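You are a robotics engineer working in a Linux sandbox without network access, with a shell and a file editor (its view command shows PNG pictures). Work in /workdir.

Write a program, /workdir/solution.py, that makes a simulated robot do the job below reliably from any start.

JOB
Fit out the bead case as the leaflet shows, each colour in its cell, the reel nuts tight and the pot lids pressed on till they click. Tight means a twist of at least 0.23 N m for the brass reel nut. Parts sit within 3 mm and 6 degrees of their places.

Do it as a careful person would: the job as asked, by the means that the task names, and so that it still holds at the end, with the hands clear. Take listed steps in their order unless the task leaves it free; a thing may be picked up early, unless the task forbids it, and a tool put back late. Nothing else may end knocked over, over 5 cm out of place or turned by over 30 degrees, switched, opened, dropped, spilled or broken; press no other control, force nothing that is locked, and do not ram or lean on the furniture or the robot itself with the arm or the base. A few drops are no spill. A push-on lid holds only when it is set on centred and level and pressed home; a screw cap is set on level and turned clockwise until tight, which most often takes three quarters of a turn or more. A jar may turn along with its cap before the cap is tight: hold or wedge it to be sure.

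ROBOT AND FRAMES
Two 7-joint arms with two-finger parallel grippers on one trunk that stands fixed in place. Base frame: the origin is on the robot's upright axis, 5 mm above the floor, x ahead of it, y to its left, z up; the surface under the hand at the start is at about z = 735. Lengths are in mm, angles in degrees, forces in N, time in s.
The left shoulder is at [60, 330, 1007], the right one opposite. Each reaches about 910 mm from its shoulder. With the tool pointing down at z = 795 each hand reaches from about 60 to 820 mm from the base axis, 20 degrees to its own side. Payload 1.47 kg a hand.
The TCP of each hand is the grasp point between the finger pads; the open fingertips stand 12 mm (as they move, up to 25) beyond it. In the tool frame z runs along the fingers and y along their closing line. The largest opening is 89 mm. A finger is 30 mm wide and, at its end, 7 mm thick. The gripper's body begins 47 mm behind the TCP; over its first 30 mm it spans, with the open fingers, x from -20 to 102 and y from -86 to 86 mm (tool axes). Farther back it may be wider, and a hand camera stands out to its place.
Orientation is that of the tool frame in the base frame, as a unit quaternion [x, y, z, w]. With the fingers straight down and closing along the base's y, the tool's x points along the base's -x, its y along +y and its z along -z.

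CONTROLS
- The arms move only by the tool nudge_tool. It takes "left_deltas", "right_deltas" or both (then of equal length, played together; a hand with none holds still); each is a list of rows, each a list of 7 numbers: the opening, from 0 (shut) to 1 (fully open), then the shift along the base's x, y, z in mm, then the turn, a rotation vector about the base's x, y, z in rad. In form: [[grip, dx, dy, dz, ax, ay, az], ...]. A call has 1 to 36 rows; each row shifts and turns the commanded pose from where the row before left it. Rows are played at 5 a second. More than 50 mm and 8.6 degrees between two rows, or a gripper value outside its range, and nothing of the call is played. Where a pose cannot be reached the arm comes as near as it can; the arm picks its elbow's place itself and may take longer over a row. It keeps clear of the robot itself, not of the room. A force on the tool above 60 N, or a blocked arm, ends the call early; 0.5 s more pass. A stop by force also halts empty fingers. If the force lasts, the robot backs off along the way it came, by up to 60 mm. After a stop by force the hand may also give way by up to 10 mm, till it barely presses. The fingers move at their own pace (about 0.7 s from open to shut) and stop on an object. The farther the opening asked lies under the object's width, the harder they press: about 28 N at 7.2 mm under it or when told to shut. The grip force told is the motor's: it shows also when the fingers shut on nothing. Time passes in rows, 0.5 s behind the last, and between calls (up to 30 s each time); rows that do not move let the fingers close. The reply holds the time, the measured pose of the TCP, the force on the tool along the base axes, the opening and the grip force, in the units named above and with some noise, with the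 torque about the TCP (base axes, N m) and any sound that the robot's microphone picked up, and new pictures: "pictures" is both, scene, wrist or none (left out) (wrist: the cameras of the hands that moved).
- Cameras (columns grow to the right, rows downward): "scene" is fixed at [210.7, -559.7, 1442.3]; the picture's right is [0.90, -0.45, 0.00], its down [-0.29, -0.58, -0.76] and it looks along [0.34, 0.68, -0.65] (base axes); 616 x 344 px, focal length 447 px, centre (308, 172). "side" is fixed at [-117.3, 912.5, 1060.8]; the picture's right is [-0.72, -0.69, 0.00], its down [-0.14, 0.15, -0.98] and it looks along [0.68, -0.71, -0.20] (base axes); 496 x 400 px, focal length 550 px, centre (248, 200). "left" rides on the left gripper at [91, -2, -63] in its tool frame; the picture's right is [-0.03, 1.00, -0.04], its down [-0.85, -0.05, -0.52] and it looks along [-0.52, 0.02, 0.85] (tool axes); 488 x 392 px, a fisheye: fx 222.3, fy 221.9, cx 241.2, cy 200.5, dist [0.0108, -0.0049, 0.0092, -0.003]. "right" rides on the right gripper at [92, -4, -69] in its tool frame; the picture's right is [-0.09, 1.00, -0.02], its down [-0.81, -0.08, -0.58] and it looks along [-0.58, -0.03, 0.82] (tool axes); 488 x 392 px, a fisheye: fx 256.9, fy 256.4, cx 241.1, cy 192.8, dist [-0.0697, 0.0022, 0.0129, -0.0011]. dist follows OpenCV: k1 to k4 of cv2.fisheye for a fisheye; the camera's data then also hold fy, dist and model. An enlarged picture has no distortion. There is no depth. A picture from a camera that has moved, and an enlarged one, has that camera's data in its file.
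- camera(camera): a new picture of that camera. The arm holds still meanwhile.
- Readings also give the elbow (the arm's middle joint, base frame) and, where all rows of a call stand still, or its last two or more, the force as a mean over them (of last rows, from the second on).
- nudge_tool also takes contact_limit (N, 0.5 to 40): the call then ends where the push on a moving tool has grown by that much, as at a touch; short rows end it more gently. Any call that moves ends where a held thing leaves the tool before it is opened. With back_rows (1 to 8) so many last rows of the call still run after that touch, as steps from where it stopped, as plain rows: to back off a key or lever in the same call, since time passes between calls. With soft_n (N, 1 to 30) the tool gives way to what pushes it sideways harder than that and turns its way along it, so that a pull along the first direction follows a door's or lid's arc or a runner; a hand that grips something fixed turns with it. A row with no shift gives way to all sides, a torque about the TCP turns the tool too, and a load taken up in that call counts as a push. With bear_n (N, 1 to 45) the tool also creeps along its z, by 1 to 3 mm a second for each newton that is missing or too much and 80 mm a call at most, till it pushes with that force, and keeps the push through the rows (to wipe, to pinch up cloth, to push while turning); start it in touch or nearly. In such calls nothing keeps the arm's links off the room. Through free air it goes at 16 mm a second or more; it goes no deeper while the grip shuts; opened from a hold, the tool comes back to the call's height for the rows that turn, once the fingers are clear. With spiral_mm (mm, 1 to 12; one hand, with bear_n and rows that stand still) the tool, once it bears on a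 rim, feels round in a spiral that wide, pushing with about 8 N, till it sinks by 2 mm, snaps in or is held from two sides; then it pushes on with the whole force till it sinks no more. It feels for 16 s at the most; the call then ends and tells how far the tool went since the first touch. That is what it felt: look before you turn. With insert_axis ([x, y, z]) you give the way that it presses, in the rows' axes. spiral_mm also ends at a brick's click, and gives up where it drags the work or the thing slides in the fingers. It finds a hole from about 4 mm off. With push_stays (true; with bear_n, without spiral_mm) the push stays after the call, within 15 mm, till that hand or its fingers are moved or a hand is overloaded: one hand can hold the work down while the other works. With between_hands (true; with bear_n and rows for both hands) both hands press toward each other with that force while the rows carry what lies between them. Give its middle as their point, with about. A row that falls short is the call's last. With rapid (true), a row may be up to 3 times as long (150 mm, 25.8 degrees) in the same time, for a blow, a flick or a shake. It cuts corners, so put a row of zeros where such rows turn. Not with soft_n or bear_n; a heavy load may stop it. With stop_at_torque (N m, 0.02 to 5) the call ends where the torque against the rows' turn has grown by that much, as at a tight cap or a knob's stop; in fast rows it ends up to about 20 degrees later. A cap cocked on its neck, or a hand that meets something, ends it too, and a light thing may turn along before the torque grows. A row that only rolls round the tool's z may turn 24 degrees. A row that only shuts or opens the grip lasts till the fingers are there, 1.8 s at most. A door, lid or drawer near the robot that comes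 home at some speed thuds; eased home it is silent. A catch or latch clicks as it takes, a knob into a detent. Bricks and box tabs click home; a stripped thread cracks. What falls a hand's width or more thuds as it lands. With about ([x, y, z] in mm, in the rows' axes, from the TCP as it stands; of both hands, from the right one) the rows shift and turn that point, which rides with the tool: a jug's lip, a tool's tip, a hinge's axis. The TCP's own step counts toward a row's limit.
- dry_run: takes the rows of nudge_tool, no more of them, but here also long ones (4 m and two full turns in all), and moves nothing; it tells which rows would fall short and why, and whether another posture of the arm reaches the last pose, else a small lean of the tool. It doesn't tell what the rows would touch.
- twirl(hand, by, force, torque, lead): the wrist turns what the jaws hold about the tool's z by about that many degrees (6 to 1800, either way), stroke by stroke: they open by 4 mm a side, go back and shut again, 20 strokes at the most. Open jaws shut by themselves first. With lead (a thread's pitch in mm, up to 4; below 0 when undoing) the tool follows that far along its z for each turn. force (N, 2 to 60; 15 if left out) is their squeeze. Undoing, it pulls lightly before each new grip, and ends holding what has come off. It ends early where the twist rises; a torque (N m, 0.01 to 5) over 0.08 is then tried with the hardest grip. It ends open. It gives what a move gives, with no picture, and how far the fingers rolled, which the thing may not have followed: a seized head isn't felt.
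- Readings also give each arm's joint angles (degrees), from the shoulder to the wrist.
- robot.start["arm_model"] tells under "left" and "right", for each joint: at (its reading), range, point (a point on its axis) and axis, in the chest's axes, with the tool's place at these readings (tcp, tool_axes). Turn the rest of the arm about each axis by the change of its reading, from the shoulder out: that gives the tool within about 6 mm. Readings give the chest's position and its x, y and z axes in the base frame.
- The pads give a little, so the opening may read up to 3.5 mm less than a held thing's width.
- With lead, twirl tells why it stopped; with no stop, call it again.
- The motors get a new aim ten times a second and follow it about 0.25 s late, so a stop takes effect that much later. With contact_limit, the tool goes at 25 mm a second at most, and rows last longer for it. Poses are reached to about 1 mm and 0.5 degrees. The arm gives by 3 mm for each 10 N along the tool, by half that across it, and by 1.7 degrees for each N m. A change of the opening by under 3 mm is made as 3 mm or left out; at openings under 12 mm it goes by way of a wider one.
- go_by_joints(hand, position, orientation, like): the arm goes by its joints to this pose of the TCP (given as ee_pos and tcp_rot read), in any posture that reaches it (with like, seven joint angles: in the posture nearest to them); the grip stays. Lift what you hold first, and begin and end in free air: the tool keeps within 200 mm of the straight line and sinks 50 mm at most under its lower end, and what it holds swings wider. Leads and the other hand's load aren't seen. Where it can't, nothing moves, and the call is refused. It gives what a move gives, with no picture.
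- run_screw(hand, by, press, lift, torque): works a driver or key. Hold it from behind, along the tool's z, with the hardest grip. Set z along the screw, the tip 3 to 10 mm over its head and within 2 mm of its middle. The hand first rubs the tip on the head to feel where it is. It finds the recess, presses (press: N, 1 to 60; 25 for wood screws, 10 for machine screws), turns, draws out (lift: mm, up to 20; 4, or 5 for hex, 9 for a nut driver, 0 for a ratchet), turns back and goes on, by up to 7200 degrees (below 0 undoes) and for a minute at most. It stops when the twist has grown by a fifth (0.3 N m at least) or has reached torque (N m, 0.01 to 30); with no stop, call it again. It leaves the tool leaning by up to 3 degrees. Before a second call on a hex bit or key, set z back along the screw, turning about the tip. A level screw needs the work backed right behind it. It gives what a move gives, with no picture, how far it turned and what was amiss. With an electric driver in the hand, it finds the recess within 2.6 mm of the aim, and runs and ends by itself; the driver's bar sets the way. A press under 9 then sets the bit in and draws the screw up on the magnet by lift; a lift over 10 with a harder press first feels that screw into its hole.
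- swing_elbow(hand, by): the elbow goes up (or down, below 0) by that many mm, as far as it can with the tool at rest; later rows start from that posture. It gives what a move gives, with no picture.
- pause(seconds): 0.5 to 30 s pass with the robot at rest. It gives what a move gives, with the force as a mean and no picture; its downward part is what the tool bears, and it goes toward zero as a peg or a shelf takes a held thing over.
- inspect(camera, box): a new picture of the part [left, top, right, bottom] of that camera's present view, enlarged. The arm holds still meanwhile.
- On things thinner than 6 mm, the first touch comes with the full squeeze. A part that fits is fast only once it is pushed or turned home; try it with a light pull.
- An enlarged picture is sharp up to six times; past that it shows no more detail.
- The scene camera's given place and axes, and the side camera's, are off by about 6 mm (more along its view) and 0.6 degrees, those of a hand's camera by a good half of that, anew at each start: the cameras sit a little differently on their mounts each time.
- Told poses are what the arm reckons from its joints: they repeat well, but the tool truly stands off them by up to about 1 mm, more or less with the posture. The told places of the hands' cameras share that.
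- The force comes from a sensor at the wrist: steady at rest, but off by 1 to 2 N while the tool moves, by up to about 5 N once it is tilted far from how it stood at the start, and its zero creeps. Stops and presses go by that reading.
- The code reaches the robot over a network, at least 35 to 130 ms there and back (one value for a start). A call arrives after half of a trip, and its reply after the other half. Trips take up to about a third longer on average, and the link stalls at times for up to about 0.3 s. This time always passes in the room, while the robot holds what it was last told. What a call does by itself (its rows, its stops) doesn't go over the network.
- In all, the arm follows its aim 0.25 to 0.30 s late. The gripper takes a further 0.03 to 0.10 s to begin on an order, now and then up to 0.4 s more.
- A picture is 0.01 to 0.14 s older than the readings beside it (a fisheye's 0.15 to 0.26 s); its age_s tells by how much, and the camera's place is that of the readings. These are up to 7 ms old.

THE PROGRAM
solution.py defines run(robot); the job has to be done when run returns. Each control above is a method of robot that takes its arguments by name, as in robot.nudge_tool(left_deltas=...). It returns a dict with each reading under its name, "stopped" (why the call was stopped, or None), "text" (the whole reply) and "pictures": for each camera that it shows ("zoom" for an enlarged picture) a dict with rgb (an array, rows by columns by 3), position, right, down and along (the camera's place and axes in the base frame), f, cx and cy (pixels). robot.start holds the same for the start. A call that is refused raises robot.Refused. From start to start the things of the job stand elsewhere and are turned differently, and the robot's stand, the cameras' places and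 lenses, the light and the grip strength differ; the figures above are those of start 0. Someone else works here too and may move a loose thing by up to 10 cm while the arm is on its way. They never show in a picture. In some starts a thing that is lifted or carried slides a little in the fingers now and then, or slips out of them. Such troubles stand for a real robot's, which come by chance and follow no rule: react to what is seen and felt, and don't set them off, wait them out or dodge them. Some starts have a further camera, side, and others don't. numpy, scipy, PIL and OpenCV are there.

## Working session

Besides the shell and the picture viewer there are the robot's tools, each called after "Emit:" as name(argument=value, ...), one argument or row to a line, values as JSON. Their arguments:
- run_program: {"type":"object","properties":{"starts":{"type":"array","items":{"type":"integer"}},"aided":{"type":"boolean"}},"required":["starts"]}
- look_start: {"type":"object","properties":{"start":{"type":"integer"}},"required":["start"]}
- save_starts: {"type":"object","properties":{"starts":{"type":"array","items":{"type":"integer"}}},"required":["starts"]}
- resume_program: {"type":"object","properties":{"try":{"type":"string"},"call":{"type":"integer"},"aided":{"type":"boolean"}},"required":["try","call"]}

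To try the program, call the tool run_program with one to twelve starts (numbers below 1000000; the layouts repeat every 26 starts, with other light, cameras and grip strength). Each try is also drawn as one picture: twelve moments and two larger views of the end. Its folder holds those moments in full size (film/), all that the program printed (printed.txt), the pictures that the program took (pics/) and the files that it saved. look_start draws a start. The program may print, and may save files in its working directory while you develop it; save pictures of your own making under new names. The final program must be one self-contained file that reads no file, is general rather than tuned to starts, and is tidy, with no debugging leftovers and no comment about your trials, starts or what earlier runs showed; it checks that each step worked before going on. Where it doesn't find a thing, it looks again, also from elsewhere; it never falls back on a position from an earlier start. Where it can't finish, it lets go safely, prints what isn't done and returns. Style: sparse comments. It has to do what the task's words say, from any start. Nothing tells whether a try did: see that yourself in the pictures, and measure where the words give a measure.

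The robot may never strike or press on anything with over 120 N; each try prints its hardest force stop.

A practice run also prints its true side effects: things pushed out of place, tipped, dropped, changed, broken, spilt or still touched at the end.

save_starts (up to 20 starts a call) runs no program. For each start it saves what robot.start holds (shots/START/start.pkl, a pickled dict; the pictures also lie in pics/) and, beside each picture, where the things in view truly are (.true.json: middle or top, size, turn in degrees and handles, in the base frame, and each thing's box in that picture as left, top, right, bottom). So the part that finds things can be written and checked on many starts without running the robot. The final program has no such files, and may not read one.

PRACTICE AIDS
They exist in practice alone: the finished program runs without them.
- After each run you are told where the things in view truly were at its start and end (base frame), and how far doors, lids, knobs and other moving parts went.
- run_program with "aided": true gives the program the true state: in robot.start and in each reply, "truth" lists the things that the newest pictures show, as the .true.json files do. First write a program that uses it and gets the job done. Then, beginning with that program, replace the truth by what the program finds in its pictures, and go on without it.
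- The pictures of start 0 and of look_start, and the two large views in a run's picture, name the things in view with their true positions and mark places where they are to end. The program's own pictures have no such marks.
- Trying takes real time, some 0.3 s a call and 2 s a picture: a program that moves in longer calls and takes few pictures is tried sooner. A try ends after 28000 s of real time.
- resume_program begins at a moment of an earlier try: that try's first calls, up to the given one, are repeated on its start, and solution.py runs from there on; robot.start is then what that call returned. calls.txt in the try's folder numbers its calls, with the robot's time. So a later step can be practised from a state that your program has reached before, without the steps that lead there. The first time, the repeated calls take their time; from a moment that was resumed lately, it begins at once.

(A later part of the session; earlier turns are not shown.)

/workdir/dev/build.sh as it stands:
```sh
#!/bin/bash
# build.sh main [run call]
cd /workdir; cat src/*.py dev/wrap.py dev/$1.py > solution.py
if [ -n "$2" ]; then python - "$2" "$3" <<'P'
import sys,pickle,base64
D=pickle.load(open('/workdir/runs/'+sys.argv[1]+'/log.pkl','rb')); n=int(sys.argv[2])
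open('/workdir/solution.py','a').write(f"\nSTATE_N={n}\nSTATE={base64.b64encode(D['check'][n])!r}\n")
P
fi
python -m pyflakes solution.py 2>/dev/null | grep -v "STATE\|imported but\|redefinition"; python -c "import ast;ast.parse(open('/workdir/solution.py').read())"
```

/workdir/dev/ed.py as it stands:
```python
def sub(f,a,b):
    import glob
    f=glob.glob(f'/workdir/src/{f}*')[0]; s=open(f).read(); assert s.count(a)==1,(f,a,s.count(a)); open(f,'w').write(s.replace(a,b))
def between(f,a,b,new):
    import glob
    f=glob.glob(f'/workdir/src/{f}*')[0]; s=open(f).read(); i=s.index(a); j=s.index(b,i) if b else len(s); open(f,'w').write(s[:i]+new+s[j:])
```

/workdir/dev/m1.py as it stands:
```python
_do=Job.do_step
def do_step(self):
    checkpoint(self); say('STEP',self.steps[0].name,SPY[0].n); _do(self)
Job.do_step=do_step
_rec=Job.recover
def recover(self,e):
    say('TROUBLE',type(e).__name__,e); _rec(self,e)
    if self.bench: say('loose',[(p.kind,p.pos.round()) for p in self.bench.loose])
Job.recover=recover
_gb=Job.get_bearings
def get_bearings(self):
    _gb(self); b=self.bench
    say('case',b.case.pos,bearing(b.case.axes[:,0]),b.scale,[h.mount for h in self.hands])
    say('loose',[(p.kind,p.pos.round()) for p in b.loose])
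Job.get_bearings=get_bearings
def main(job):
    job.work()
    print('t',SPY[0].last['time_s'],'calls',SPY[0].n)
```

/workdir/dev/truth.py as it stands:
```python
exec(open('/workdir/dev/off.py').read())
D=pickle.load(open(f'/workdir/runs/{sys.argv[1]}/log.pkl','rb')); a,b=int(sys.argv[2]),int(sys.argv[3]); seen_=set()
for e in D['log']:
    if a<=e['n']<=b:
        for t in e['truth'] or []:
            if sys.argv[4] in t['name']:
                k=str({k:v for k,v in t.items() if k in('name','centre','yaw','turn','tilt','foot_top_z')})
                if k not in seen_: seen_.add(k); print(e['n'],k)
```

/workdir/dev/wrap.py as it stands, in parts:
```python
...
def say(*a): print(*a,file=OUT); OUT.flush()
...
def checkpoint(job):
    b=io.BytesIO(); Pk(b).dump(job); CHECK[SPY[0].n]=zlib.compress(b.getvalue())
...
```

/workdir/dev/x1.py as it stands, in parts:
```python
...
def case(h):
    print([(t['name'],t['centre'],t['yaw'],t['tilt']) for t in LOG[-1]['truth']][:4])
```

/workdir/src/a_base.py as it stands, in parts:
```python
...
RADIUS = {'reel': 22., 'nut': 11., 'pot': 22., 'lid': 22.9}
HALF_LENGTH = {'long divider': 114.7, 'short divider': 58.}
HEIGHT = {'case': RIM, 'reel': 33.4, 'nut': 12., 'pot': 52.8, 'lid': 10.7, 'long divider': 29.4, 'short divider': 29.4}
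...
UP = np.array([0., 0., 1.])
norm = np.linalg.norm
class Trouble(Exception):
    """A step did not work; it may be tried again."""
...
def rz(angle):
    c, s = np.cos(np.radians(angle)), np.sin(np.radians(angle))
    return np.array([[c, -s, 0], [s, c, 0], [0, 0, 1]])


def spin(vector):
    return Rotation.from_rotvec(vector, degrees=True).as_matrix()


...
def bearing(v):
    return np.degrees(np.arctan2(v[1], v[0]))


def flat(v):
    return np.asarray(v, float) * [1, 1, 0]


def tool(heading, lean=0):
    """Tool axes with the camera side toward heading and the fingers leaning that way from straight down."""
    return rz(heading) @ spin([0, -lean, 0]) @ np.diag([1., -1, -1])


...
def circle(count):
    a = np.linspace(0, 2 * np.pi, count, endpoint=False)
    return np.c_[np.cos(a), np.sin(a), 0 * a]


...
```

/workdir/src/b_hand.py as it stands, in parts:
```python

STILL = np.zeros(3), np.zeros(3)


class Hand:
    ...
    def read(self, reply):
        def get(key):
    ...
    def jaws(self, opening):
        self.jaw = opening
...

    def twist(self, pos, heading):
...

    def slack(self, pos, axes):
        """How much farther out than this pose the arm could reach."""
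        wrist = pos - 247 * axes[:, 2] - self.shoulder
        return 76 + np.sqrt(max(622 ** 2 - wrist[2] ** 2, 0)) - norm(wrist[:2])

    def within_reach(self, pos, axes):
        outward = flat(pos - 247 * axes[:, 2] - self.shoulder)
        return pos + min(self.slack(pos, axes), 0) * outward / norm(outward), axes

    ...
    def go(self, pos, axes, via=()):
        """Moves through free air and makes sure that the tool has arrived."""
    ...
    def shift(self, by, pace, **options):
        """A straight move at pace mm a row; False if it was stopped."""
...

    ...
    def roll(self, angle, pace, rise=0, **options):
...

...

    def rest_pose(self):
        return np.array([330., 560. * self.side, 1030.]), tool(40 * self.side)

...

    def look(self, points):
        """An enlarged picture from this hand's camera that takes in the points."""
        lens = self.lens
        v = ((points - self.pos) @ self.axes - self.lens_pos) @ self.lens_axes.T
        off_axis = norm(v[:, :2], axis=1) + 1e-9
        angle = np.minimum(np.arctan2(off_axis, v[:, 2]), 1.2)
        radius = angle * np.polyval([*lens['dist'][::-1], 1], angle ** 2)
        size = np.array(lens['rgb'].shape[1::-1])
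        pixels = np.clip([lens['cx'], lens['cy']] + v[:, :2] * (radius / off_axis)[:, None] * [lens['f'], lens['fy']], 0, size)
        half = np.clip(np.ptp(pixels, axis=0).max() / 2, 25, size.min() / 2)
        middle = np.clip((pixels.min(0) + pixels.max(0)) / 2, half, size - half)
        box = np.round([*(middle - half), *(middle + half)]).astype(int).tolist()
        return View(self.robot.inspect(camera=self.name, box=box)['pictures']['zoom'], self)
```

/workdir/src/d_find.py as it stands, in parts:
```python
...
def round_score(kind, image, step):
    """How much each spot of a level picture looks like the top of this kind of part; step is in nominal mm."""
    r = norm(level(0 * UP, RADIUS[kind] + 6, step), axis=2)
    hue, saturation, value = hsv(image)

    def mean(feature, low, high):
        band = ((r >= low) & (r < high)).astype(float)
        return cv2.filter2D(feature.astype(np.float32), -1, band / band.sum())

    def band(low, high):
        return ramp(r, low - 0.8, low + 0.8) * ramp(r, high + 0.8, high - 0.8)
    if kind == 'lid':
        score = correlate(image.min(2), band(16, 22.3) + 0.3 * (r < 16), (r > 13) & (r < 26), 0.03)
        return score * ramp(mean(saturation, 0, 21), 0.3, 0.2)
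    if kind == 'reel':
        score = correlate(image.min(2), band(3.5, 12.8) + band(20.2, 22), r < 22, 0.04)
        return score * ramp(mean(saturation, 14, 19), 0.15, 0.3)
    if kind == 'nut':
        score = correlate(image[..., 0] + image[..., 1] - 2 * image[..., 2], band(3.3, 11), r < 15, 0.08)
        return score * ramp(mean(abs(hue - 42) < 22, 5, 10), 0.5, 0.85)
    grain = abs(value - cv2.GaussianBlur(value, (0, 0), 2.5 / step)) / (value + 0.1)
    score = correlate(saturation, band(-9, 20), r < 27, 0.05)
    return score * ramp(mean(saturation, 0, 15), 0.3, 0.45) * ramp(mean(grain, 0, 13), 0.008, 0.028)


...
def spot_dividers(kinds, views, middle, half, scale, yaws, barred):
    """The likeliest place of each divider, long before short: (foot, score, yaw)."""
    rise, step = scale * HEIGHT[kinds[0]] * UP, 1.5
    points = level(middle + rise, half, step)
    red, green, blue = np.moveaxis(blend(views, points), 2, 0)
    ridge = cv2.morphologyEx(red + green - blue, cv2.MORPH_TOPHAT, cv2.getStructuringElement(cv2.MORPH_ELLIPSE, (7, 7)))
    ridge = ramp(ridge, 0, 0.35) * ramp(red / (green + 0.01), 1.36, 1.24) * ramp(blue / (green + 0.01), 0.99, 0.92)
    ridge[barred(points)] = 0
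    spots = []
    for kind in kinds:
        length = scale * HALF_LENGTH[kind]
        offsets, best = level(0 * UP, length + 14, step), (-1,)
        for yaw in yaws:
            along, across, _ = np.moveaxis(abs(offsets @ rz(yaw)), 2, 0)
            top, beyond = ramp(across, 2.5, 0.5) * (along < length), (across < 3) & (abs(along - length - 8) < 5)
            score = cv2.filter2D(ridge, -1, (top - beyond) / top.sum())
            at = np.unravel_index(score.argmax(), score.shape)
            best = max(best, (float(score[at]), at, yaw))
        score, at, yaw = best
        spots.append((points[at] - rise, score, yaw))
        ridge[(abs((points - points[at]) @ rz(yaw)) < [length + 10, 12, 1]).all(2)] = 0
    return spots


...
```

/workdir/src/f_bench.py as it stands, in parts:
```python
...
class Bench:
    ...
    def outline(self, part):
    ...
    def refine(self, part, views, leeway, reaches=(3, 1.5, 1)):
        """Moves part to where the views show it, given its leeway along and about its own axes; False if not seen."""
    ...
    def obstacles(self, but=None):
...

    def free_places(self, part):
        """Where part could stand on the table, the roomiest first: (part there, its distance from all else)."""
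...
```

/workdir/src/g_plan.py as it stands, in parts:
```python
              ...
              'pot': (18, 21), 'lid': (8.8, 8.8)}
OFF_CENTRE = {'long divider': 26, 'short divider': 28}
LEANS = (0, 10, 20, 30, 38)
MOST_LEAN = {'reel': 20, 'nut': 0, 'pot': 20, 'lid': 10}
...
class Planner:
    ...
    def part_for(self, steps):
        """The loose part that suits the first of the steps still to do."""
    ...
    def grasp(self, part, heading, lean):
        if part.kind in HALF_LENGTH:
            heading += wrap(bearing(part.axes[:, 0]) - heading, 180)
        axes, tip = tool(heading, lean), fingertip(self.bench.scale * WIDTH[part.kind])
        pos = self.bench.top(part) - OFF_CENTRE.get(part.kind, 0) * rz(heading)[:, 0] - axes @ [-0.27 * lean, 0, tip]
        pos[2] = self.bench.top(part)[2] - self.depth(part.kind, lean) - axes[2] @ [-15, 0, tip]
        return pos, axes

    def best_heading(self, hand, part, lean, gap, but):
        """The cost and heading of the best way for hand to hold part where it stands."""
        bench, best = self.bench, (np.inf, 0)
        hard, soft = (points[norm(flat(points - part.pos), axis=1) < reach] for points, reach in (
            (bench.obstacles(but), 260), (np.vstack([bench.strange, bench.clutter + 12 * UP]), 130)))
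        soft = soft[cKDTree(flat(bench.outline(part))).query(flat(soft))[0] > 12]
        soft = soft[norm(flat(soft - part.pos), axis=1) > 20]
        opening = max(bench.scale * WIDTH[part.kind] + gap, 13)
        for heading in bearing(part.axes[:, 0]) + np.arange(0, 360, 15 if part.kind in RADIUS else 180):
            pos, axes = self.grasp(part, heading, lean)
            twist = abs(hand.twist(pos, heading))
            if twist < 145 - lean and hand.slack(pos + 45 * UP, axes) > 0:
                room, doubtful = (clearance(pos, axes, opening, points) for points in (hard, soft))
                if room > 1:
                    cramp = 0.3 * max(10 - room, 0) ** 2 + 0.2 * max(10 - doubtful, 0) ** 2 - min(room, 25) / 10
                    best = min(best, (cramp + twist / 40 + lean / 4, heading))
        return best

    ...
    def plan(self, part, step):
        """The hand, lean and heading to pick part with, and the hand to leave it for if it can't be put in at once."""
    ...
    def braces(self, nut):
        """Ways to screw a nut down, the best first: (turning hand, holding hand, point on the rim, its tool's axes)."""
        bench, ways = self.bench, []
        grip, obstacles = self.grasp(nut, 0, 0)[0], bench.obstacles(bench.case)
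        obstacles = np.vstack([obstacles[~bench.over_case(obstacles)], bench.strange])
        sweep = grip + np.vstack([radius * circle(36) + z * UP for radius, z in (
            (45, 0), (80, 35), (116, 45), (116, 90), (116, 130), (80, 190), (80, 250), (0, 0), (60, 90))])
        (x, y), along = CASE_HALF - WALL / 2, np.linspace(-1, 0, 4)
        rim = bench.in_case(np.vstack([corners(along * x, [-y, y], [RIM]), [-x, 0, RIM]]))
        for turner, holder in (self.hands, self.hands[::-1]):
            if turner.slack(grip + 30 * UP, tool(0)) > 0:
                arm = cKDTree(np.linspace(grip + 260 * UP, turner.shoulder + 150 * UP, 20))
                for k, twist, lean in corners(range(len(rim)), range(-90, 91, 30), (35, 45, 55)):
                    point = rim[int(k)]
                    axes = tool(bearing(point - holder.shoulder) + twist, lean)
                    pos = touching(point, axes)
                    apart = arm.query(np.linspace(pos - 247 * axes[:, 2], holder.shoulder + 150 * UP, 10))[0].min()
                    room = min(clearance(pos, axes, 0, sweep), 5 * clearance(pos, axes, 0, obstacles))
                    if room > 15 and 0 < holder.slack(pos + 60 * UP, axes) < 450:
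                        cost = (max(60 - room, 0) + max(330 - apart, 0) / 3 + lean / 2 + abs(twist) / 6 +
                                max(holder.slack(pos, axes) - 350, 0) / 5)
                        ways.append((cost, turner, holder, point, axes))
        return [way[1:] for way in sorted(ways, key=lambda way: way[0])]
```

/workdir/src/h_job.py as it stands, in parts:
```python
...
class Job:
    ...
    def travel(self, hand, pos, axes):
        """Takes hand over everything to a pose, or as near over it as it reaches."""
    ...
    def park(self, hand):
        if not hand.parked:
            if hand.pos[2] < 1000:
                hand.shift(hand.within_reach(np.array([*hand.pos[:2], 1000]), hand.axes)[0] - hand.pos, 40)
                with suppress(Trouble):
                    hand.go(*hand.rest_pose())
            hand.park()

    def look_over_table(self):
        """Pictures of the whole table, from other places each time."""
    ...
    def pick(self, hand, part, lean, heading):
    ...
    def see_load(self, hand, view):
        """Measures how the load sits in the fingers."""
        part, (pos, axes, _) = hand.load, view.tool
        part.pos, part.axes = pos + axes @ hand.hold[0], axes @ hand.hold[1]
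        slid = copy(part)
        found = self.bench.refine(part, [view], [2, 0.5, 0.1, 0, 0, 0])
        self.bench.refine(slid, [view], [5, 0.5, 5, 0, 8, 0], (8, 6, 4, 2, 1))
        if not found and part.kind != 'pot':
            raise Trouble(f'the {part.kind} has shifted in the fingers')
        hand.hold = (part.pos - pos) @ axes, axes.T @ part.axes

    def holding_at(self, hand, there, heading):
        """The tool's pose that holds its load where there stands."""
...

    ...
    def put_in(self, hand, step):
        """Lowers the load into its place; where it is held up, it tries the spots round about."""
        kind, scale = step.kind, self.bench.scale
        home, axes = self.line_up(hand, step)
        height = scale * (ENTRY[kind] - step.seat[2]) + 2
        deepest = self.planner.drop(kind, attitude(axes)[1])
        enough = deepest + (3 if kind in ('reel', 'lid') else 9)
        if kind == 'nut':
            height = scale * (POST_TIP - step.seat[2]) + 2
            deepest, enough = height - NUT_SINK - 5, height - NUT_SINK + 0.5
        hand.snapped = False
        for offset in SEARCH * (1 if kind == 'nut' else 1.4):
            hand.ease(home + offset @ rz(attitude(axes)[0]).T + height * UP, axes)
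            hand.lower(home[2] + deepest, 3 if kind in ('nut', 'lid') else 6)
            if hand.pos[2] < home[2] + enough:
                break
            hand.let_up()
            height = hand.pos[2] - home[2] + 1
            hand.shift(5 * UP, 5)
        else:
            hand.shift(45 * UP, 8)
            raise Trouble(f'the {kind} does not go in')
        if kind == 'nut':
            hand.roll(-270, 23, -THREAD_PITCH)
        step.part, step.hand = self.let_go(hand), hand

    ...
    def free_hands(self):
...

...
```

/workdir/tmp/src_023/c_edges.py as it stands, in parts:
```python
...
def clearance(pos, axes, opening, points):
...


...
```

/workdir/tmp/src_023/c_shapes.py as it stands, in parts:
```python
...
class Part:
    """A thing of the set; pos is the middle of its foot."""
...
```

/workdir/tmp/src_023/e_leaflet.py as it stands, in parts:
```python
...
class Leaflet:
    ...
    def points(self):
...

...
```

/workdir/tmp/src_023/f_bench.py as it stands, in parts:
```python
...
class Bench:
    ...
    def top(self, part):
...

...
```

```bash
cd /workdir; python - <<'P'
exec(open('/workdir/dev/ed.py').read())
between('h_',"        slid = copy(part)\n","        hand.hold = (part.pos - pos) @ axes",'''        expected, refine = part.pos, self.bench.refine
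        if part.kind in HALF_LENGTH:
            steady = refine(part, [view], [5, 0.5, 0.1, 0, 0, 0], (8, 4, 2, 1)) and norm(part.pos - expected) < 3.2
        else:
            slid = [there for there, leeway in ((copy(part), [6, 0.5, 0.1]), (copy(part), [0.1, 0.5, 6]))
                    if refine(there, [view], leeway + [0, 0, 0], (8, 6, 4, 2, 1))]
            steady = refine(part, [view], [2, 0.5, 0.1, 0, 0, 0]) or slid or part.kind == 'pot'
            part.pos = max([part, *slid], key=lambda there: there.share + 0.15 * (there is part)).pos
        if not steady:
            raise Trouble(f'the {part.kind} has shifted in the fingers')
''')
between('b_','''        """How much farther out''',"    def within_reach",'''        """How much farther out than this pose the arm reaches with ease; at a stretch it reaches STRETCH more."""
        wrist = (pos - self.shoulder) @ axes - [0, 0, 247]
        return 622 - np.hypot(wrist[2], norm(wrist[:2]) - 76)

''')
sub('b_',"STILL = np.zeros(3), np.zeros(3)\n","STILL = np.zeros(3), np.zeros(3)\nSTRETCH = 20\n")
sub('g_',"LEANS = (0, 10, 20, 30, 38)","LEANS = (0, 10, 20, 30, 38, 46)")
sub('g_',"""            twist = abs(hand.twist(pos, heading))
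            if twist < 145 - lean and hand.slack(pos + 45 * UP, axes) > 0:
""","""            twist, strain = abs(hand.twist(pos, heading)), -min(hand.slack(pos, axes), hand.slack(pos + 45 * UP, axes), 0)
            if twist < 145 - lean and strain < STRETCH:
""")
sub('g_',"(cramp + twist / 40 + lean / 4, heading)","(cramp + strain + twist / 40 + lean / 4, heading)")
sub('g_',"""        pos = self.bench.top(part) - OFF_CENTRE.get(part.kind, 0) * rz(heading)[:, 0] - axes @ [-0.27 * lean, 0, tip]
""","""        off_centre = {'long divider': 26 + lean, 'short divider': 28}.get(part.kind, 0)
        pos = self.bench.top(part) - off_centre * rz(heading)[:, 0] - axes @ [-0.27 * lean, 0, tip]
""")
sub('g_',"OFF_CENTRE = {'long divider': 26, 'short divider': 28}\n","")
sub('g_',"if turner.slack(grip + 30 * UP, tool(0)) > 0:","if turner.slack(grip + 30 * UP, tool(0)) > -STRETCH:")
sub('h_',"""                with suppress(Trouble):
                    hand.go(*hand.rest_pose())
            hand.park()
""","""            hand.park()
""")
between('b_',"    def rest_pose(self):","    def look(self",'''    def swing(self, pos, axes):
        """Goes to a pose by the joints, into an easy posture."""
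        self.read(self.robot.go_by_joints(hand=self.name, position=pos.tolist(), like=[-40., -20., 0., 135., 0., 65., 0.],
                                          orientation=Rotation.from_matrix(axes).as_quat().tolist()))
        self.aim, self.parked = (self.pos, self.axes), False

    def park(self):
        pos, axes = np.array([330., 560. * self.side, 1030.]), tool(40 * self.side)
        if self.pos[2] < 1050:
            with suppress(Trouble):
                self.go(pos + 40 * UP, axes)
        self.swing(pos, axes)
        self.parked = True

''')
sub('h_',"""        enough = deepest + (3 if kind in ('reel', 'lid') else 9)
""","""        enough = {'reel': height - 14, 'lid': 3}.get(kind, 9)
""")
sub('h_',"""        if kind == 'nut':
            hand.roll(-270""","""        if kind in HALF_LENGTH:
            self.bench.case.pos += 0.8 * flat(hand.pos - home)
        if kind == 'nut':
            hand.roll(-270""")
sub('d_',"""        spots.append((points[at] - rise, score, yaw))
""","""        line = np.array(at)[:, None] + np.linspace(-1, 1, 120) * length / step * rz(yaw)[:2, :1]
        weakest = ndimage.map_coordinates(ndimage.maximum_filter(ridge, 3), line, order=1).reshape(5, -1).mean(1).min()
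        spots.append((points[at] - rise, min(score, 1.5 * weakest), yaw))
""")
sub('d_',"        line = np.array(at)","        ridge_line = np.array(at)")
sub('d_',"ridge, 3), line, order","ridge, 3), ridge_line, order")
P
cat dev/m1.py > dev/m3.py; cat >> dev/m3.py <<'P'
def main(job):
    b,P=job.bench,job.planner
    for kind in ['long divider','short divider','pot','reel','nut','lid']:
        st=[s for s in job.steps if s.kind==kind]; part=P.part_for(st)
        hand,lean,heading,_=P.plan(part,st[0]); job.pick(hand,part,lean,heading)
        pl=[p for p in b.free_places(part) if hand.slack(p[0].pos+80*UP,tool(0))>20 and p[0].pos[0]>(380 if kind in RADIUS else 300)]
        for there,room in pl:
            best=(-1,)
            for hd in (bearing(there.axes[:,0])+np.array([0,180]) if kind in HALF_LENGTH else bearing(there.pos-hand.shoulder)+np.array([0,-30,30])):
                pos,ax=job.holding_at(hand,there,hd); c=there.pos+HEIGHT[kind]/2*UP
                T=spin(rz(hd)@([38,0,0] if kind in HALF_LENGTH else [0,-(66-lean),0]))
                p2=there.pos+{'pot':38,'reel':34,'nut':24,'lid':30}.get(kind,24)*UP+T@(pos-c); a2=T@ax
                if abs(hand.twist(p2,hd))<120: best=max(best,(clearance(p2,a2,60,b.obstacles(part)),hd,p2.tolist(),a2.tolist()))
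            if best[0]>12: break
        p2,a2=np.array(best[2]),np.array(best[3]); say('DROP',kind,there.pos,room,best[:2])
        job.travel(hand,p2+110*UP,a2); hand.go(p2,a2); hand.load=None; hand.jaws(62); hand.shift(100*UP,15); hand.go(hand.pos+60*UP,tool(bearing(hand.pos-hand.shoulder)))
        b.clutter=np.vstack([b.clutter,*[b.outline(there)+12*o for o in circle(6)]]); b.loose.append(Part('case' if 0 else kind,there.pos,bearing(there.axes[:,0]),[1,1,1]))
    job.look_over_table(); job.free_hands(); checkpoint(job); print(SPY[0].n)
P
grep -m1 STEP runs/029_start52/trace.txt; dev/build.sh m3 029_start52 $(grep -m1 STEP runs/029_start52/trace.txt | awk '{print $NF}')
```

```text
STEP long divider 75
```

Emit:
resume_program(
  try="029_start52",
  call=75,
  aided=true,
)

```text
start 52: the program ran to its end; ended at 324 s after 120 calls; force stops 0; side effects: case lid1 is still touched; picture: runs/030_start52/film.png
truly, at the start (base frame, mm): oak bead case middle [513.0, 104.0, 762.0], turned 93.0 degrees; long divider middle [662.0, 92.0, 755.0], turned -56.0 degrees; short divider middle [644.0, -83.0, 755.0], turned -160.0 degrees; short divider middle [658.0, -121.0, 755.0], turned -160.0 degrees; short divider middle [672.0, -160.0, 755.0], turned -160.0 degrees; orange bead pot middle [438.0, 343.0, 762.0], turned -26.0 degrees; green bead pot middle [520.0, -80.0, 762.0], turned 6.0 degrees; yellow bead pot middle [409.0, 526.0, 762.0], turned 175.0 degrees; blue bead pot middle [537.0, 514.0, 762.0], turned -178.0 degrees; purple bead pot middle [706.0, 487.0, 762.0], turned -169.0 degrees; red bead pot middle [655.0, 261.0, 762.0], turned -27.0 degrees; pink cord reel middle [438.0, -78.0, 752.0], turned 13.0 degrees;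 teal cord reel middle [585.0, 356.0, 752.0], turned -131.0 degrees; white pot lid middle [652.0, 389.0, 741.0], turned 96.0 degrees; white pot lid middle [338.0, 338.0, 741.0], turned -37.0 degrees; white pot lid middle [516.0, 432.0, 741.0], turned 85.0 degrees
truly, at the end (base frame, mm): oak bead case middle [481.0, 99.0, 762.0], turned 92.0 degrees; long divider middle [419.0, 265.0, 737.0], turned 0.0 degrees; short divider middle [644.0, -83.0, 755.0], turned -160.0 degrees; short divider middle [658.0, -122.0, 755.0], turned -160.0 degrees; short divider middle [519.0, -231.0, 737.0], turned 178.0 degrees; orange bead pot middle [438.0, 343.0, 762.0], turned -26.0 degrees; green bead pot middle [520.0, -80.0, 762.0], turned 6.0 degrees; yellow bead pot middle [396.0, 475.0, 757.0], turned 81.0 degrees; blue bead pot middle [537.0, 514.0, 762.0], turned -178.0 degrees; purple bead pot middle [706.0, 487.0, 762.0], turned -169.0 degrees; red bead pot middle [655.0, 261.0, 762.0], turned -27.0 degrees; pink cord reel middle [438.0, -78.0, 752.0], turned 13.0 degrees; teal cord reel middle [592.0, 463.0, 757.0], turned -50.0 degrees; white pot lid middle [652.0, 389.0, 741.0], turned 96.0 degrees; white pot lid middle [364.0, 263.0, 846.0], turned -8.0 degrees; white pot lid middle [516.0, 432.0, 741.0], turned 85.0 degrees
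.go(hand.pos+60*UP,tool(bearing(hand.pos-hand.shoulder)))
    ~~~~~~~~~~^^^^^^^^^^^^^^^^^^^
  File "solution.py", line 1041, in travel
    hand.go(*hand.within_reach(pos, axes), via=via)
    ~~~~~~~^^^^^^^^^^^^^^^^^^^^^^^^^^^^^^^^^^^^^^^^
  File "solution.py", line 231, in go
    raise Trouble(f'the {self.name} hand does not reach its aim')
<run_path>.Trouble: the left hand does not reach its aim
```

```bash
cd /workdir; grep -A7 "DROP \(nut\|lid\)" runs/030_start52/trace.txt | sed -E 's/ +/ /g' | cut -c1-170; python dev/truth.py 030_start52 0 999 case
```

```text
DROP nut [700. 150. 734.75] 19.267285175918445 (np.float64(0.0), np.float64(14.291362170984256))
 #170 t289 L go<travel [679.1 144.7 878.1] [14.7 66. ] F [-0.4 -0.3 0.2] T 0.01 o 22.4 q [-94 111 9 63]
 #171 t291 L go [680.4 145. 768.4] [14.7 66. ] F [-0.5 -0.5 -0.5] T 0.04 o 22.4 q [-98 118 16 70]
 #172 t293 L rest<jaws [680.1 145.1 768.8] [14.7 66. ] F [-0.6 0. 0.3] T -0.05 o 61.6 g 0.0 q [-98 118 16 70]
 #173 t295 L [679.7 144.8 868.3] [14.6 66. ] F [-0.4 -0.1 0.3] T -0.02 o 61.6 q [-95 112 10 63]
 #174 t298 L go [679.5 144.8 928.5] [-16.7 0.3] F [-0.2 -0.2 0.3] T -0.02 o 61.6 q [-148 156 15 -7]
 #175 t302 L go<travel<grip [337.7 337.7 860.5] [-59.8 -0.2] F [ 0. -0.1 0.5] T -0.02 o 68.5 q [-145 140 -28 -39]
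 fit grip<pick lid [176] share 0.93 d [0.05 0.62 0. ] [-0. -0. -0.] at [338.47 338.22 734.79] ERR [ 0.47 0.22 -0.21]
--
DROP lid [400. 170. 734.75] 22.172023366246606 (np.float64(16.253851928958092), np.float64(4.7988763545249284))
 #190 t320 L go<travel [356.3 267.9 862.2] [-33. 27.3] F [-0.6 -0.6 0.3] T 0.03 o 45.6 q [-159 159 -1 -29] left hand out of reach, approached as far as the arm can: row 1
 #191 t320 L rest<go<travel [356.8 268. 862.5] [-33.1 27.2] F [-0.2 -0.1 0.4] T -0.01 o 45.6 q [-159 159 -1 -29]
 #192 t321 L go<travel [356.8 268. 862.5] [-33.1 27.2] F [-0.3 -0.1 0.4] T -0.01 o 45.6 q [-159 159 -1 -29] left hand out of reach, approached as far as the arm can: row 
 #193 t322 L rest<go<travel [356.8 268. 862.5] [-33.1 27.2] F [-0.4 -0.1 0.5] T -0.01 o 45.6 q [-159 159 -1 -29]
 #194 t323 L go<travel [356.8 268. 862.5] [-33.1 27.2] F [-0.4 -0.3 0.5] T 0.01 o 45.6 q [-159 159 -1 -29] left hand out of reach, approached as far as the arm can: row 1
 #195 t324 L rest<go<travel [356.8 268. 862.5] [-33.1 27.2] F [-0.3 -0.1 0.4] T -0.01 o 45.6 q [-159 159 -1 -29]
Traceback (most recent call last):
80 {'name': 'oak bead case', 'centre': [513.0, 104.0, 762.0], 'yaw': 93.0, 'tilt': 0, 'foot_top_z': [735.0, 789.0]}
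176 {'name': 'oak bead case', 'centre': [481.0, 99.0, 762.0], 'yaw': 92.0, 'tilt': 0, 'foot_top_z': [735.0, 789.0]}
```

```bash
cd /workdir; ls runs/030_start52/film | tail -4; python -c "
import cv2,glob
im=cv2.imread('runs/030_start52/film.png'); print(im.shape); h=im.shape[0]; cv2.imwrite('tmp/a.png',cv2.resize(im[int(h*.55):],None,fx=.75,fy=.75,interpolation=cv2.INTER_AREA))"
```

```text
08_205s.png
09_241s.png
10_289s.png
11_324s.png
(1000, 1280, 3)
```

View /workdir/tmp/a.png

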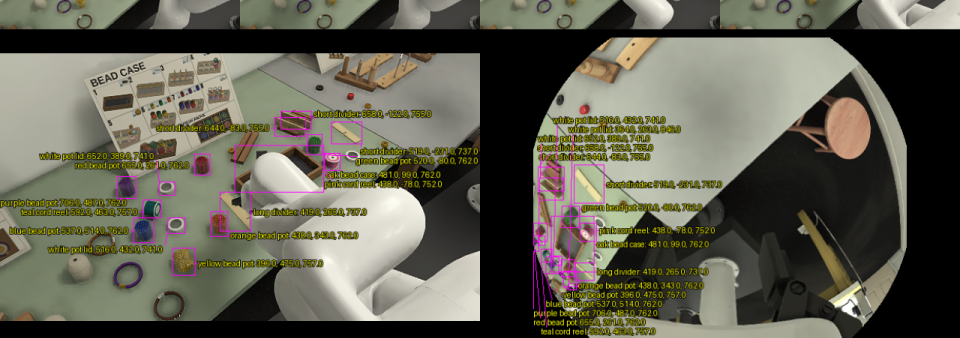

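```bash
cd /workdir; ls; wc -l src/*.py; cat src/a_base.py src/b_hand.py
```

```text
dev
pics
runs
shots
solution.py
src
start0
tmp
  126 src/a_base.py
  182 src/b_hand.py
  101 src/c_edges.py
   65 src/c_shapes.py
  145 src/d_find.py
   70 src/e_leaflet.py
  175 src/f_bench.py
  151 src/g_plan.py
  439 src/h_job.py
 1454 total
"""Fits out the bead case: dividers, reels, nuts, pots and lids, in the leaflet's order.

Lengths are in mm and angles in degrees. Part sizes are nominal; the set's true scale is measured on the case.
"""
from contextlib import suppress
from copy import copy

import cv2
import numpy as np
from scipy import ndimage
from scipy.optimize import linear_sum_assignment
from scipy.spatial import cKDTree
from scipy.spatial.transform import Rotation

CASE_HALF, WALL, RIM, FLOOR, PITCH, POST_TIP = np.array([120.1, 63.45]), 8.7, 36.4, 7., 56.7, 53.9
RADIUS = {'reel': 22., 'nut': 11., 'pot': 22., 'lid': 22.9}
HALF_LENGTH = {'long divider': 114.7, 'short divider': 58.}
HEIGHT = {'case': RIM, 'reel': 33.4, 'nut': 12., 'pot': 52.8, 'lid': 10.7, 'long divider': 29.4, 'short divider': 29.4}
BEADS_TOP, THICKNESS, LID_SINK, NUT_SINK, THREAD_PITCH = 42.6, 3.7, 6.4, 6.6, 1.
CELLS = PITCH * np.array([[x, y] for y in (0.5, -0.5) for x in (1.5, 0.5, -0.5, -1.5)])
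UP = np.array([0., 0., 1.])
norm = np.linalg.norm


class Trouble(Exception):
    """A step did not work; it may be tried again."""


class Lost(Trouble):
    """A thing is not where it was last seen."""


class Misfit(Trouble):
    """A part has been put in, but does not sit right."""


def rz(angle):
    c, s = np.cos(np.radians(angle)), np.sin(np.radians(angle))
    return np.array([[c, -s, 0], [s, c, 0], [0, 0, 1]])


def spin(vector):
    return Rotation.from_rotvec(vector, degrees=True).as_matrix()


def turn_between(a, b):
    return Rotation.from_matrix(b @ a.T).as_rotvec(degrees=True)


def wrap(angle, period=360):
    return (angle + period / 2) % period - period / 2


def bearing(v):
    return np.degrees(np.arctan2(v[1], v[0]))


def flat(v):
    return np.asarray(v, float) * [1, 1, 0]


def tool(heading, lean=0):
    """Tool axes with the camera side toward heading and the fingers leaning that way from straight down."""
    return rz(heading) @ spin([0, -lean, 0]) @ np.diag([1., -1, -1])


def attitude(axes):
    return bearing([-axes[1, 1], axes[0, 1]]), np.degrees(np.arctan2(axes[2, 0], -axes[2, 2]))


def circle(count):
    a = np.linspace(0, 2 * np.pi, count, endpoint=False)
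    return np.c_[np.cos(a), np.sin(a), 0 * a]


def corners(*ranges):
    return np.stack(np.meshgrid(*ranges, indexing='ij'), -1).reshape(-1, len(ranges)).astype(float)


def fingertip(opening):
    """How far the fingertips stand beyond the TCP."""
    return float(np.interp(opening, [4, 20, 30, 44, 50, 60, 70, 80, 89], [25, 25.4, 25.1, 23.8, 23, 21.3, 18.9, 15.8, 12.4]))


def touching(point, axes):
    """Where the TCP is when the shut fingers rest on a point."""
    return point - axes @ [-13 * (axes[2, 0] > 0.05), 0, fingertip(0)]


class View:
    """An enlarged picture with its camera's place."""

    def __init__(self, picture, hand):
        self.rgb = picture['rgb']
        u, _, vt = np.linalg.svd([picture['right'], picture['down'], picture['along']])
        self.told = np.array(picture['position'], float), u @ vt
        self.f, self.centre = picture['f'], np.array([picture['cx'], picture['cy']]) - 0.5
        pixels = self.rgb[::4, ::4].reshape(-1, 3)
        self.palest = np.median(pixels[pixels.min(1) >= 0.65 * np.percentile(pixels.min(1), 90)], axis=0) + 1
        self.hand, self.tool = hand, (hand.pos, hand.axes, hand.opening)
        self.correct(hand.mount)

    @property
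    def white(self):
        return self.palest if self.hand.tint is None else self.palest.mean() * self.hand.tint

    def correct(self, mount):
        pos, axes = self.told
        self.pos, self.axes = pos + mount[:3] @ axes, spin(mount[3:]).T @ axes

    def project(self, points):
        v = (points - self.pos) @ self.axes.T
        return self.centre + self.f * v[..., :2] / np.maximum(v[..., 2:], 1e-3)

    def ray(self, pixels):
        x = (pixels - self.centre) / self.f
        return np.concatenate([x, np.ones_like(x[..., :1])], -1) @ self.axes

    def on_level(self, pixels, z):
        d = self.ray(pixels)
        return self.pos + d * ((z - self.pos[2]) / d[..., 2])[..., None]

    def sample(self, pixels, image=None):
        image = self.rgb.astype(np.float32) if image is None else image
        grid = np.clip(pixels, -9, 9999).astype(np.float32).reshape(-1, pixels.shape[-2], 2)
        return cv2.remap(image, grid, None, cv2.INTER_LINEAR).reshape(pixels.shape[:-1] + image.shape[2:])


STILL = np.zeros(3), np.zeros(3)
STRETCH = 20


class Hand:
    OPEN = 89.
    JOINT_STIFFNESS = np.array([1500, 1500, 1000, 1000, 1000, 800, 800]) * 1e3

    def __init__(self, robot, name):
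        self.robot, self.name = robot, name
        self.side = 1 if name == 'left' else -1
        self.model, self.lens = robot.start['arm_model'][name], robot.start['pictures'][name]
        self.shoulder = np.add(robot.start['chest position'], self.model['point'][0])
        self.mount, self.tint = np.zeros(6), None
        self.load, self.load_width, self.hold, self.parked = None, 0, None, False
        self.tare, self.snapped = np.zeros(6), False
        self.read(robot.start)
        self.aim, self.jaw = (self.pos, self.axes), self.opening
        self.lens_pos = (self.lens['position'] - self.pos) @ self.axes
        self.lens_axes = np.array([self.lens[k] for k in ('right', 'down', 'along')]) @ self.axes

    def read(self, reply):
        def get(key):
            return np.array(reply[f'{self.name}_{key}'], float)
        self.pos, self.axes = get('ee_pos'), Rotation.from_quat(get('tcp_rot')).as_matrix()
        self.force = get('mean force' if f'{self.name}_mean force' in reply else 'ft_force') - self.tare[:3]
        self.torque, self.opening, self.joints = get('wrist_torque') - self.tare[3:], float(get('opening')), get('joint angles')
        self.stopped = reply.get('stopped') or ''
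        self.snapped |= any('heard' in line and 'snap' in line for line in reply.get('text', '').splitlines())
        if self.load and ('left the tool' in self.stopped or self.opening < self.load_width - 2.5):
            part, self.load, self.aim = self.load, None, (self.pos, self.axes)
            raise Lost(f'the {part.kind} has slipped out of the fingers')

    def play(self, steps, **options):
        """Plays rows of (shift, turn in degrees) with the jaws as last set; False if they were stopped."""
        self.parked = False
        for i in range(0, len(steps), 36):
            rows = [[float(v) for v in (np.clip(self.jaw / self.OPEN, 0, 1), *shift, *np.radians(turn))]
                    for shift, turn in steps[i:i + 36]]
            self.read(self.robot.nudge_tool(**{f'{self.name}_deltas': rows}, **options))
            if self.stopped:
                self.aim = self.pos, self.axes
                return False
            for shift, turn in steps[i:i + 36]:
                self.aim = self.aim[0] + shift, spin(turn) @ self.aim[1]
        return True

    def rest(self, rows=2):
        self.play([STILL] * rows)

    def jaws(self, opening):
        self.jaw = opening
        self.rest(1)

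    def twist(self, pos, heading):
        return wrap(heading - bearing(pos - self.shoulder))

    def slack(self, pos, axes):
        """How much farther out than this pose the arm reaches with ease; at a stretch it reaches STRETCH more."""
        wrist = (pos - self.shoulder) @ axes - [0, 0, 247]
        return 622 - np.hypot(wrist[2], norm(wrist[:2]) - 76)

    def within_reach(self, pos, axes):
        outward = flat(pos - 247 * axes[:, 2] - self.shoulder)
        return pos + min(self.slack(pos, axes), 0) * outward / norm(outward), axes

    def give(self):
        """How far the tool gives, along each base axis, for each newton that pushes it up."""
        points = np.array(self.model['point'] + [self.model['tcp']], float)
        axes = np.array(self.model['axis'], float)
        for i, angle in enumerate(self.joints - self.model['at']):
            turn = spin(angle * axes[i])
            points[i:], axes[i:] = points[i] + (points[i:] - points[i]) @ turn.T, axes[i:] @ turn.T
        levers = np.cross(axes, points[-1] - points[:-1])
        return levers[:, 2] / self.JOINT_STIFFNESS @ levers + 0.3 * UP

    def path(self, pos, axes, start):
        """Poses along a straight move that eases in and out and keeps the last joint off its dead zone."""
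        pos0, axes0 = start
        sweep = self.twist(pos, attitude(axes)[0]) - self.twist(pos0, attitude(axes0)[0])
        sweep += wrap(bearing(pos - self.shoulder) - bearing(pos0 - self.shoulder))
        tilt = turn_between(axes0, rz(-sweep) @ axes)
        rows = max(norm(pos - pos0) / 42, np.hypot(sweep, norm(tilt)) / 8.3)
        shares = np.cumsum([0.5] + [1.] * int(rows) + [0.5, 0.2] if rows > 0.1 else [1])
        return [(pos0 + t * (pos - pos0), rz(t * sweep) @ spin(t * tilt) @ axes0) for t in shares / shares[-1]]

    def go(self, pos, axes, via=()):
        """Moves through free air and makes sure that the tool has arrived."""
        pos = np.array(pos, float)
        for _ in range(3):
            poses = [self.aim]
            for pose in [*via, (pos, axes)]:
                poses += self.path(*pose, poses[-1])
            if not self.play([(b[0] - a[0], turn_between(a[1], b[1])) for a, b in zip(poses, poses[1:])] + [STILL] * 2):
                raise Trouble(f'the {self.name} hand was stopped on its way')
            via, miss, skew = (), self.pos - pos, turn_between(axes, self.axes)
            if norm(miss) < 2.5 and norm(skew) < 1.2:
                self.aim = pos + 0.3 * miss, spin(0.3 * skew) @ axes
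                self.tare, self.force = self.tare + [*self.force, *0.3 * self.torque], 0 * UP
                return
            self.rest()
            self.aim = self.pos, self.axes
        raise Trouble(f'the {self.name} hand does not reach its aim')

    def shift(self, by, pace, **options):
        """A straight move at pace mm a row; False if it was stopped."""
        count = int(norm(by) / pace) + 1
        return self.play([(by / count, STILL[1])] * count, **options)

    def feel(self, pos, pace=2, limit=2.5):
        """Creeps to pos; False if it met something on the way."""
        return self.shift(pos - self.aim[0], pace, contact_limit=limit)

    def ease(self, pos, axes):
        """Sinks the last bit to a pose in small steps, steering out what the joints' friction leaves of an error."""
        for count in range(7):
            miss, skew = pos - self.pos, turn_between(self.axes, axes)
            if count > 1 and norm(miss[:2]) < 0.25 and abs(skew[2]) < 0.2 and norm(skew) < 0.5:
                break
            self.play([(0.8 * flat(miss) + np.clip(miss[2] / 3, -2, 0) * UP, 0.6 * skew)])

    def lower(self, z, force):
        """Sinks to the height z, giving way sideways; False if that force doesn't get the tool there."""
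        for _ in range(25):
            if self.pos[2] < z + 0.6 or self.force[2] > force:
                break
            if self.stopped or self.force[2] > 1.2:
                down = 4 * self.give() if self.force[2] > 1.2 else 1.5 * UP
                self.play([(np.clip(0.3 * flat(self.force), -0.7, 0.7) - down, STILL[1])])
            else:
                self.shift((z - self.pos[2]) * UP, 2, contact_limit=2.5)
        return self.pos[2] < z + 0.6

    def roll(self, angle, pace, rise=0, **options):
        count = int(abs(angle) / pace) + 1
        return self.play([(rise / count * UP, -angle / count * self.aim[1][:, 2])] * count, **options)

    def bear(self, force):
        """From a touch, presses straight down till the force is reached or something snaps home."""
        give, start, loaded, snapped = self.give(), self.pos, 0, self.snapped
        self.rest()
        while self.force[2] < force and start[2] - self.pos[2] < 20 and loaded < 2 * force + 30 and self.snapped == snapped:
            step = float(np.clip(force + 1 - self.force[2], 2, 6))
            sideways = np.clip(flat(0.7 * (start - self.pos) + 0.2 * self.force), -1, 1)
            if not self.play([(sideways - step * give, STILL[1])]):
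                break
            loaded += step

    def let_up(self):
        for _ in range(3):
            if self.force[2] > 1:
                self.play([(self.force[2] / 2 * self.give(), STILL[1])] * 2)

    def swing(self, pos, axes):
        """Goes to a pose by the joints, into an easy posture."""
        self.read(self.robot.go_by_joints(hand=self.name, position=pos.tolist(), like=[-40., -20., 0., 135., 0., 65., 0.],
                                          orientation=Rotation.from_matrix(axes).as_quat().tolist()))
        self.aim, self.parked = (self.pos, self.axes), False

    def park(self):
        pos, axes = np.array([330., 560. * self.side, 1030.]), tool(40 * self.side)
        if self.pos[2] < 1050:
            with suppress(Trouble):
                self.go(pos + 40 * UP, axes)
        self.swing(pos, axes)
        self.parked = True

    def look(self, points):
        """An enlarged picture from this hand's camera that takes in the points."""
        lens = self.lens
        v = ((points - self.pos) @ self.axes - self.lens_pos) @ self.lens_axes.T
        off_axis = norm(v[:, :2], axis=1) + 1e-9
        angle = np.minimum(np.arctan2(off_axis, v[:, 2]), 1.2)
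        radius = angle * np.polyval([*lens['dist'][::-1], 1], angle ** 2)
        size = np.array(lens['rgb'].shape[1::-1])
        pixels = np.clip([lens['cx'], lens['cy']] + v[:, :2] * (radius / off_axis)[:, None] * [lens['f'], lens['fy']], 0, size)
        half = np.clip(np.ptp(pixels, axis=0).max() / 2, 25, size.min() / 2)
        middle = np.clip((pixels.min(0) + pixels.max(0)) / 2, half, size - half)
        box = np.round([*(middle - half), *(middle + half)]).astype(int).tolist()
        return View(self.robot.inspect(camera=self.name, box=box)['pictures']['zoom'], self)
```

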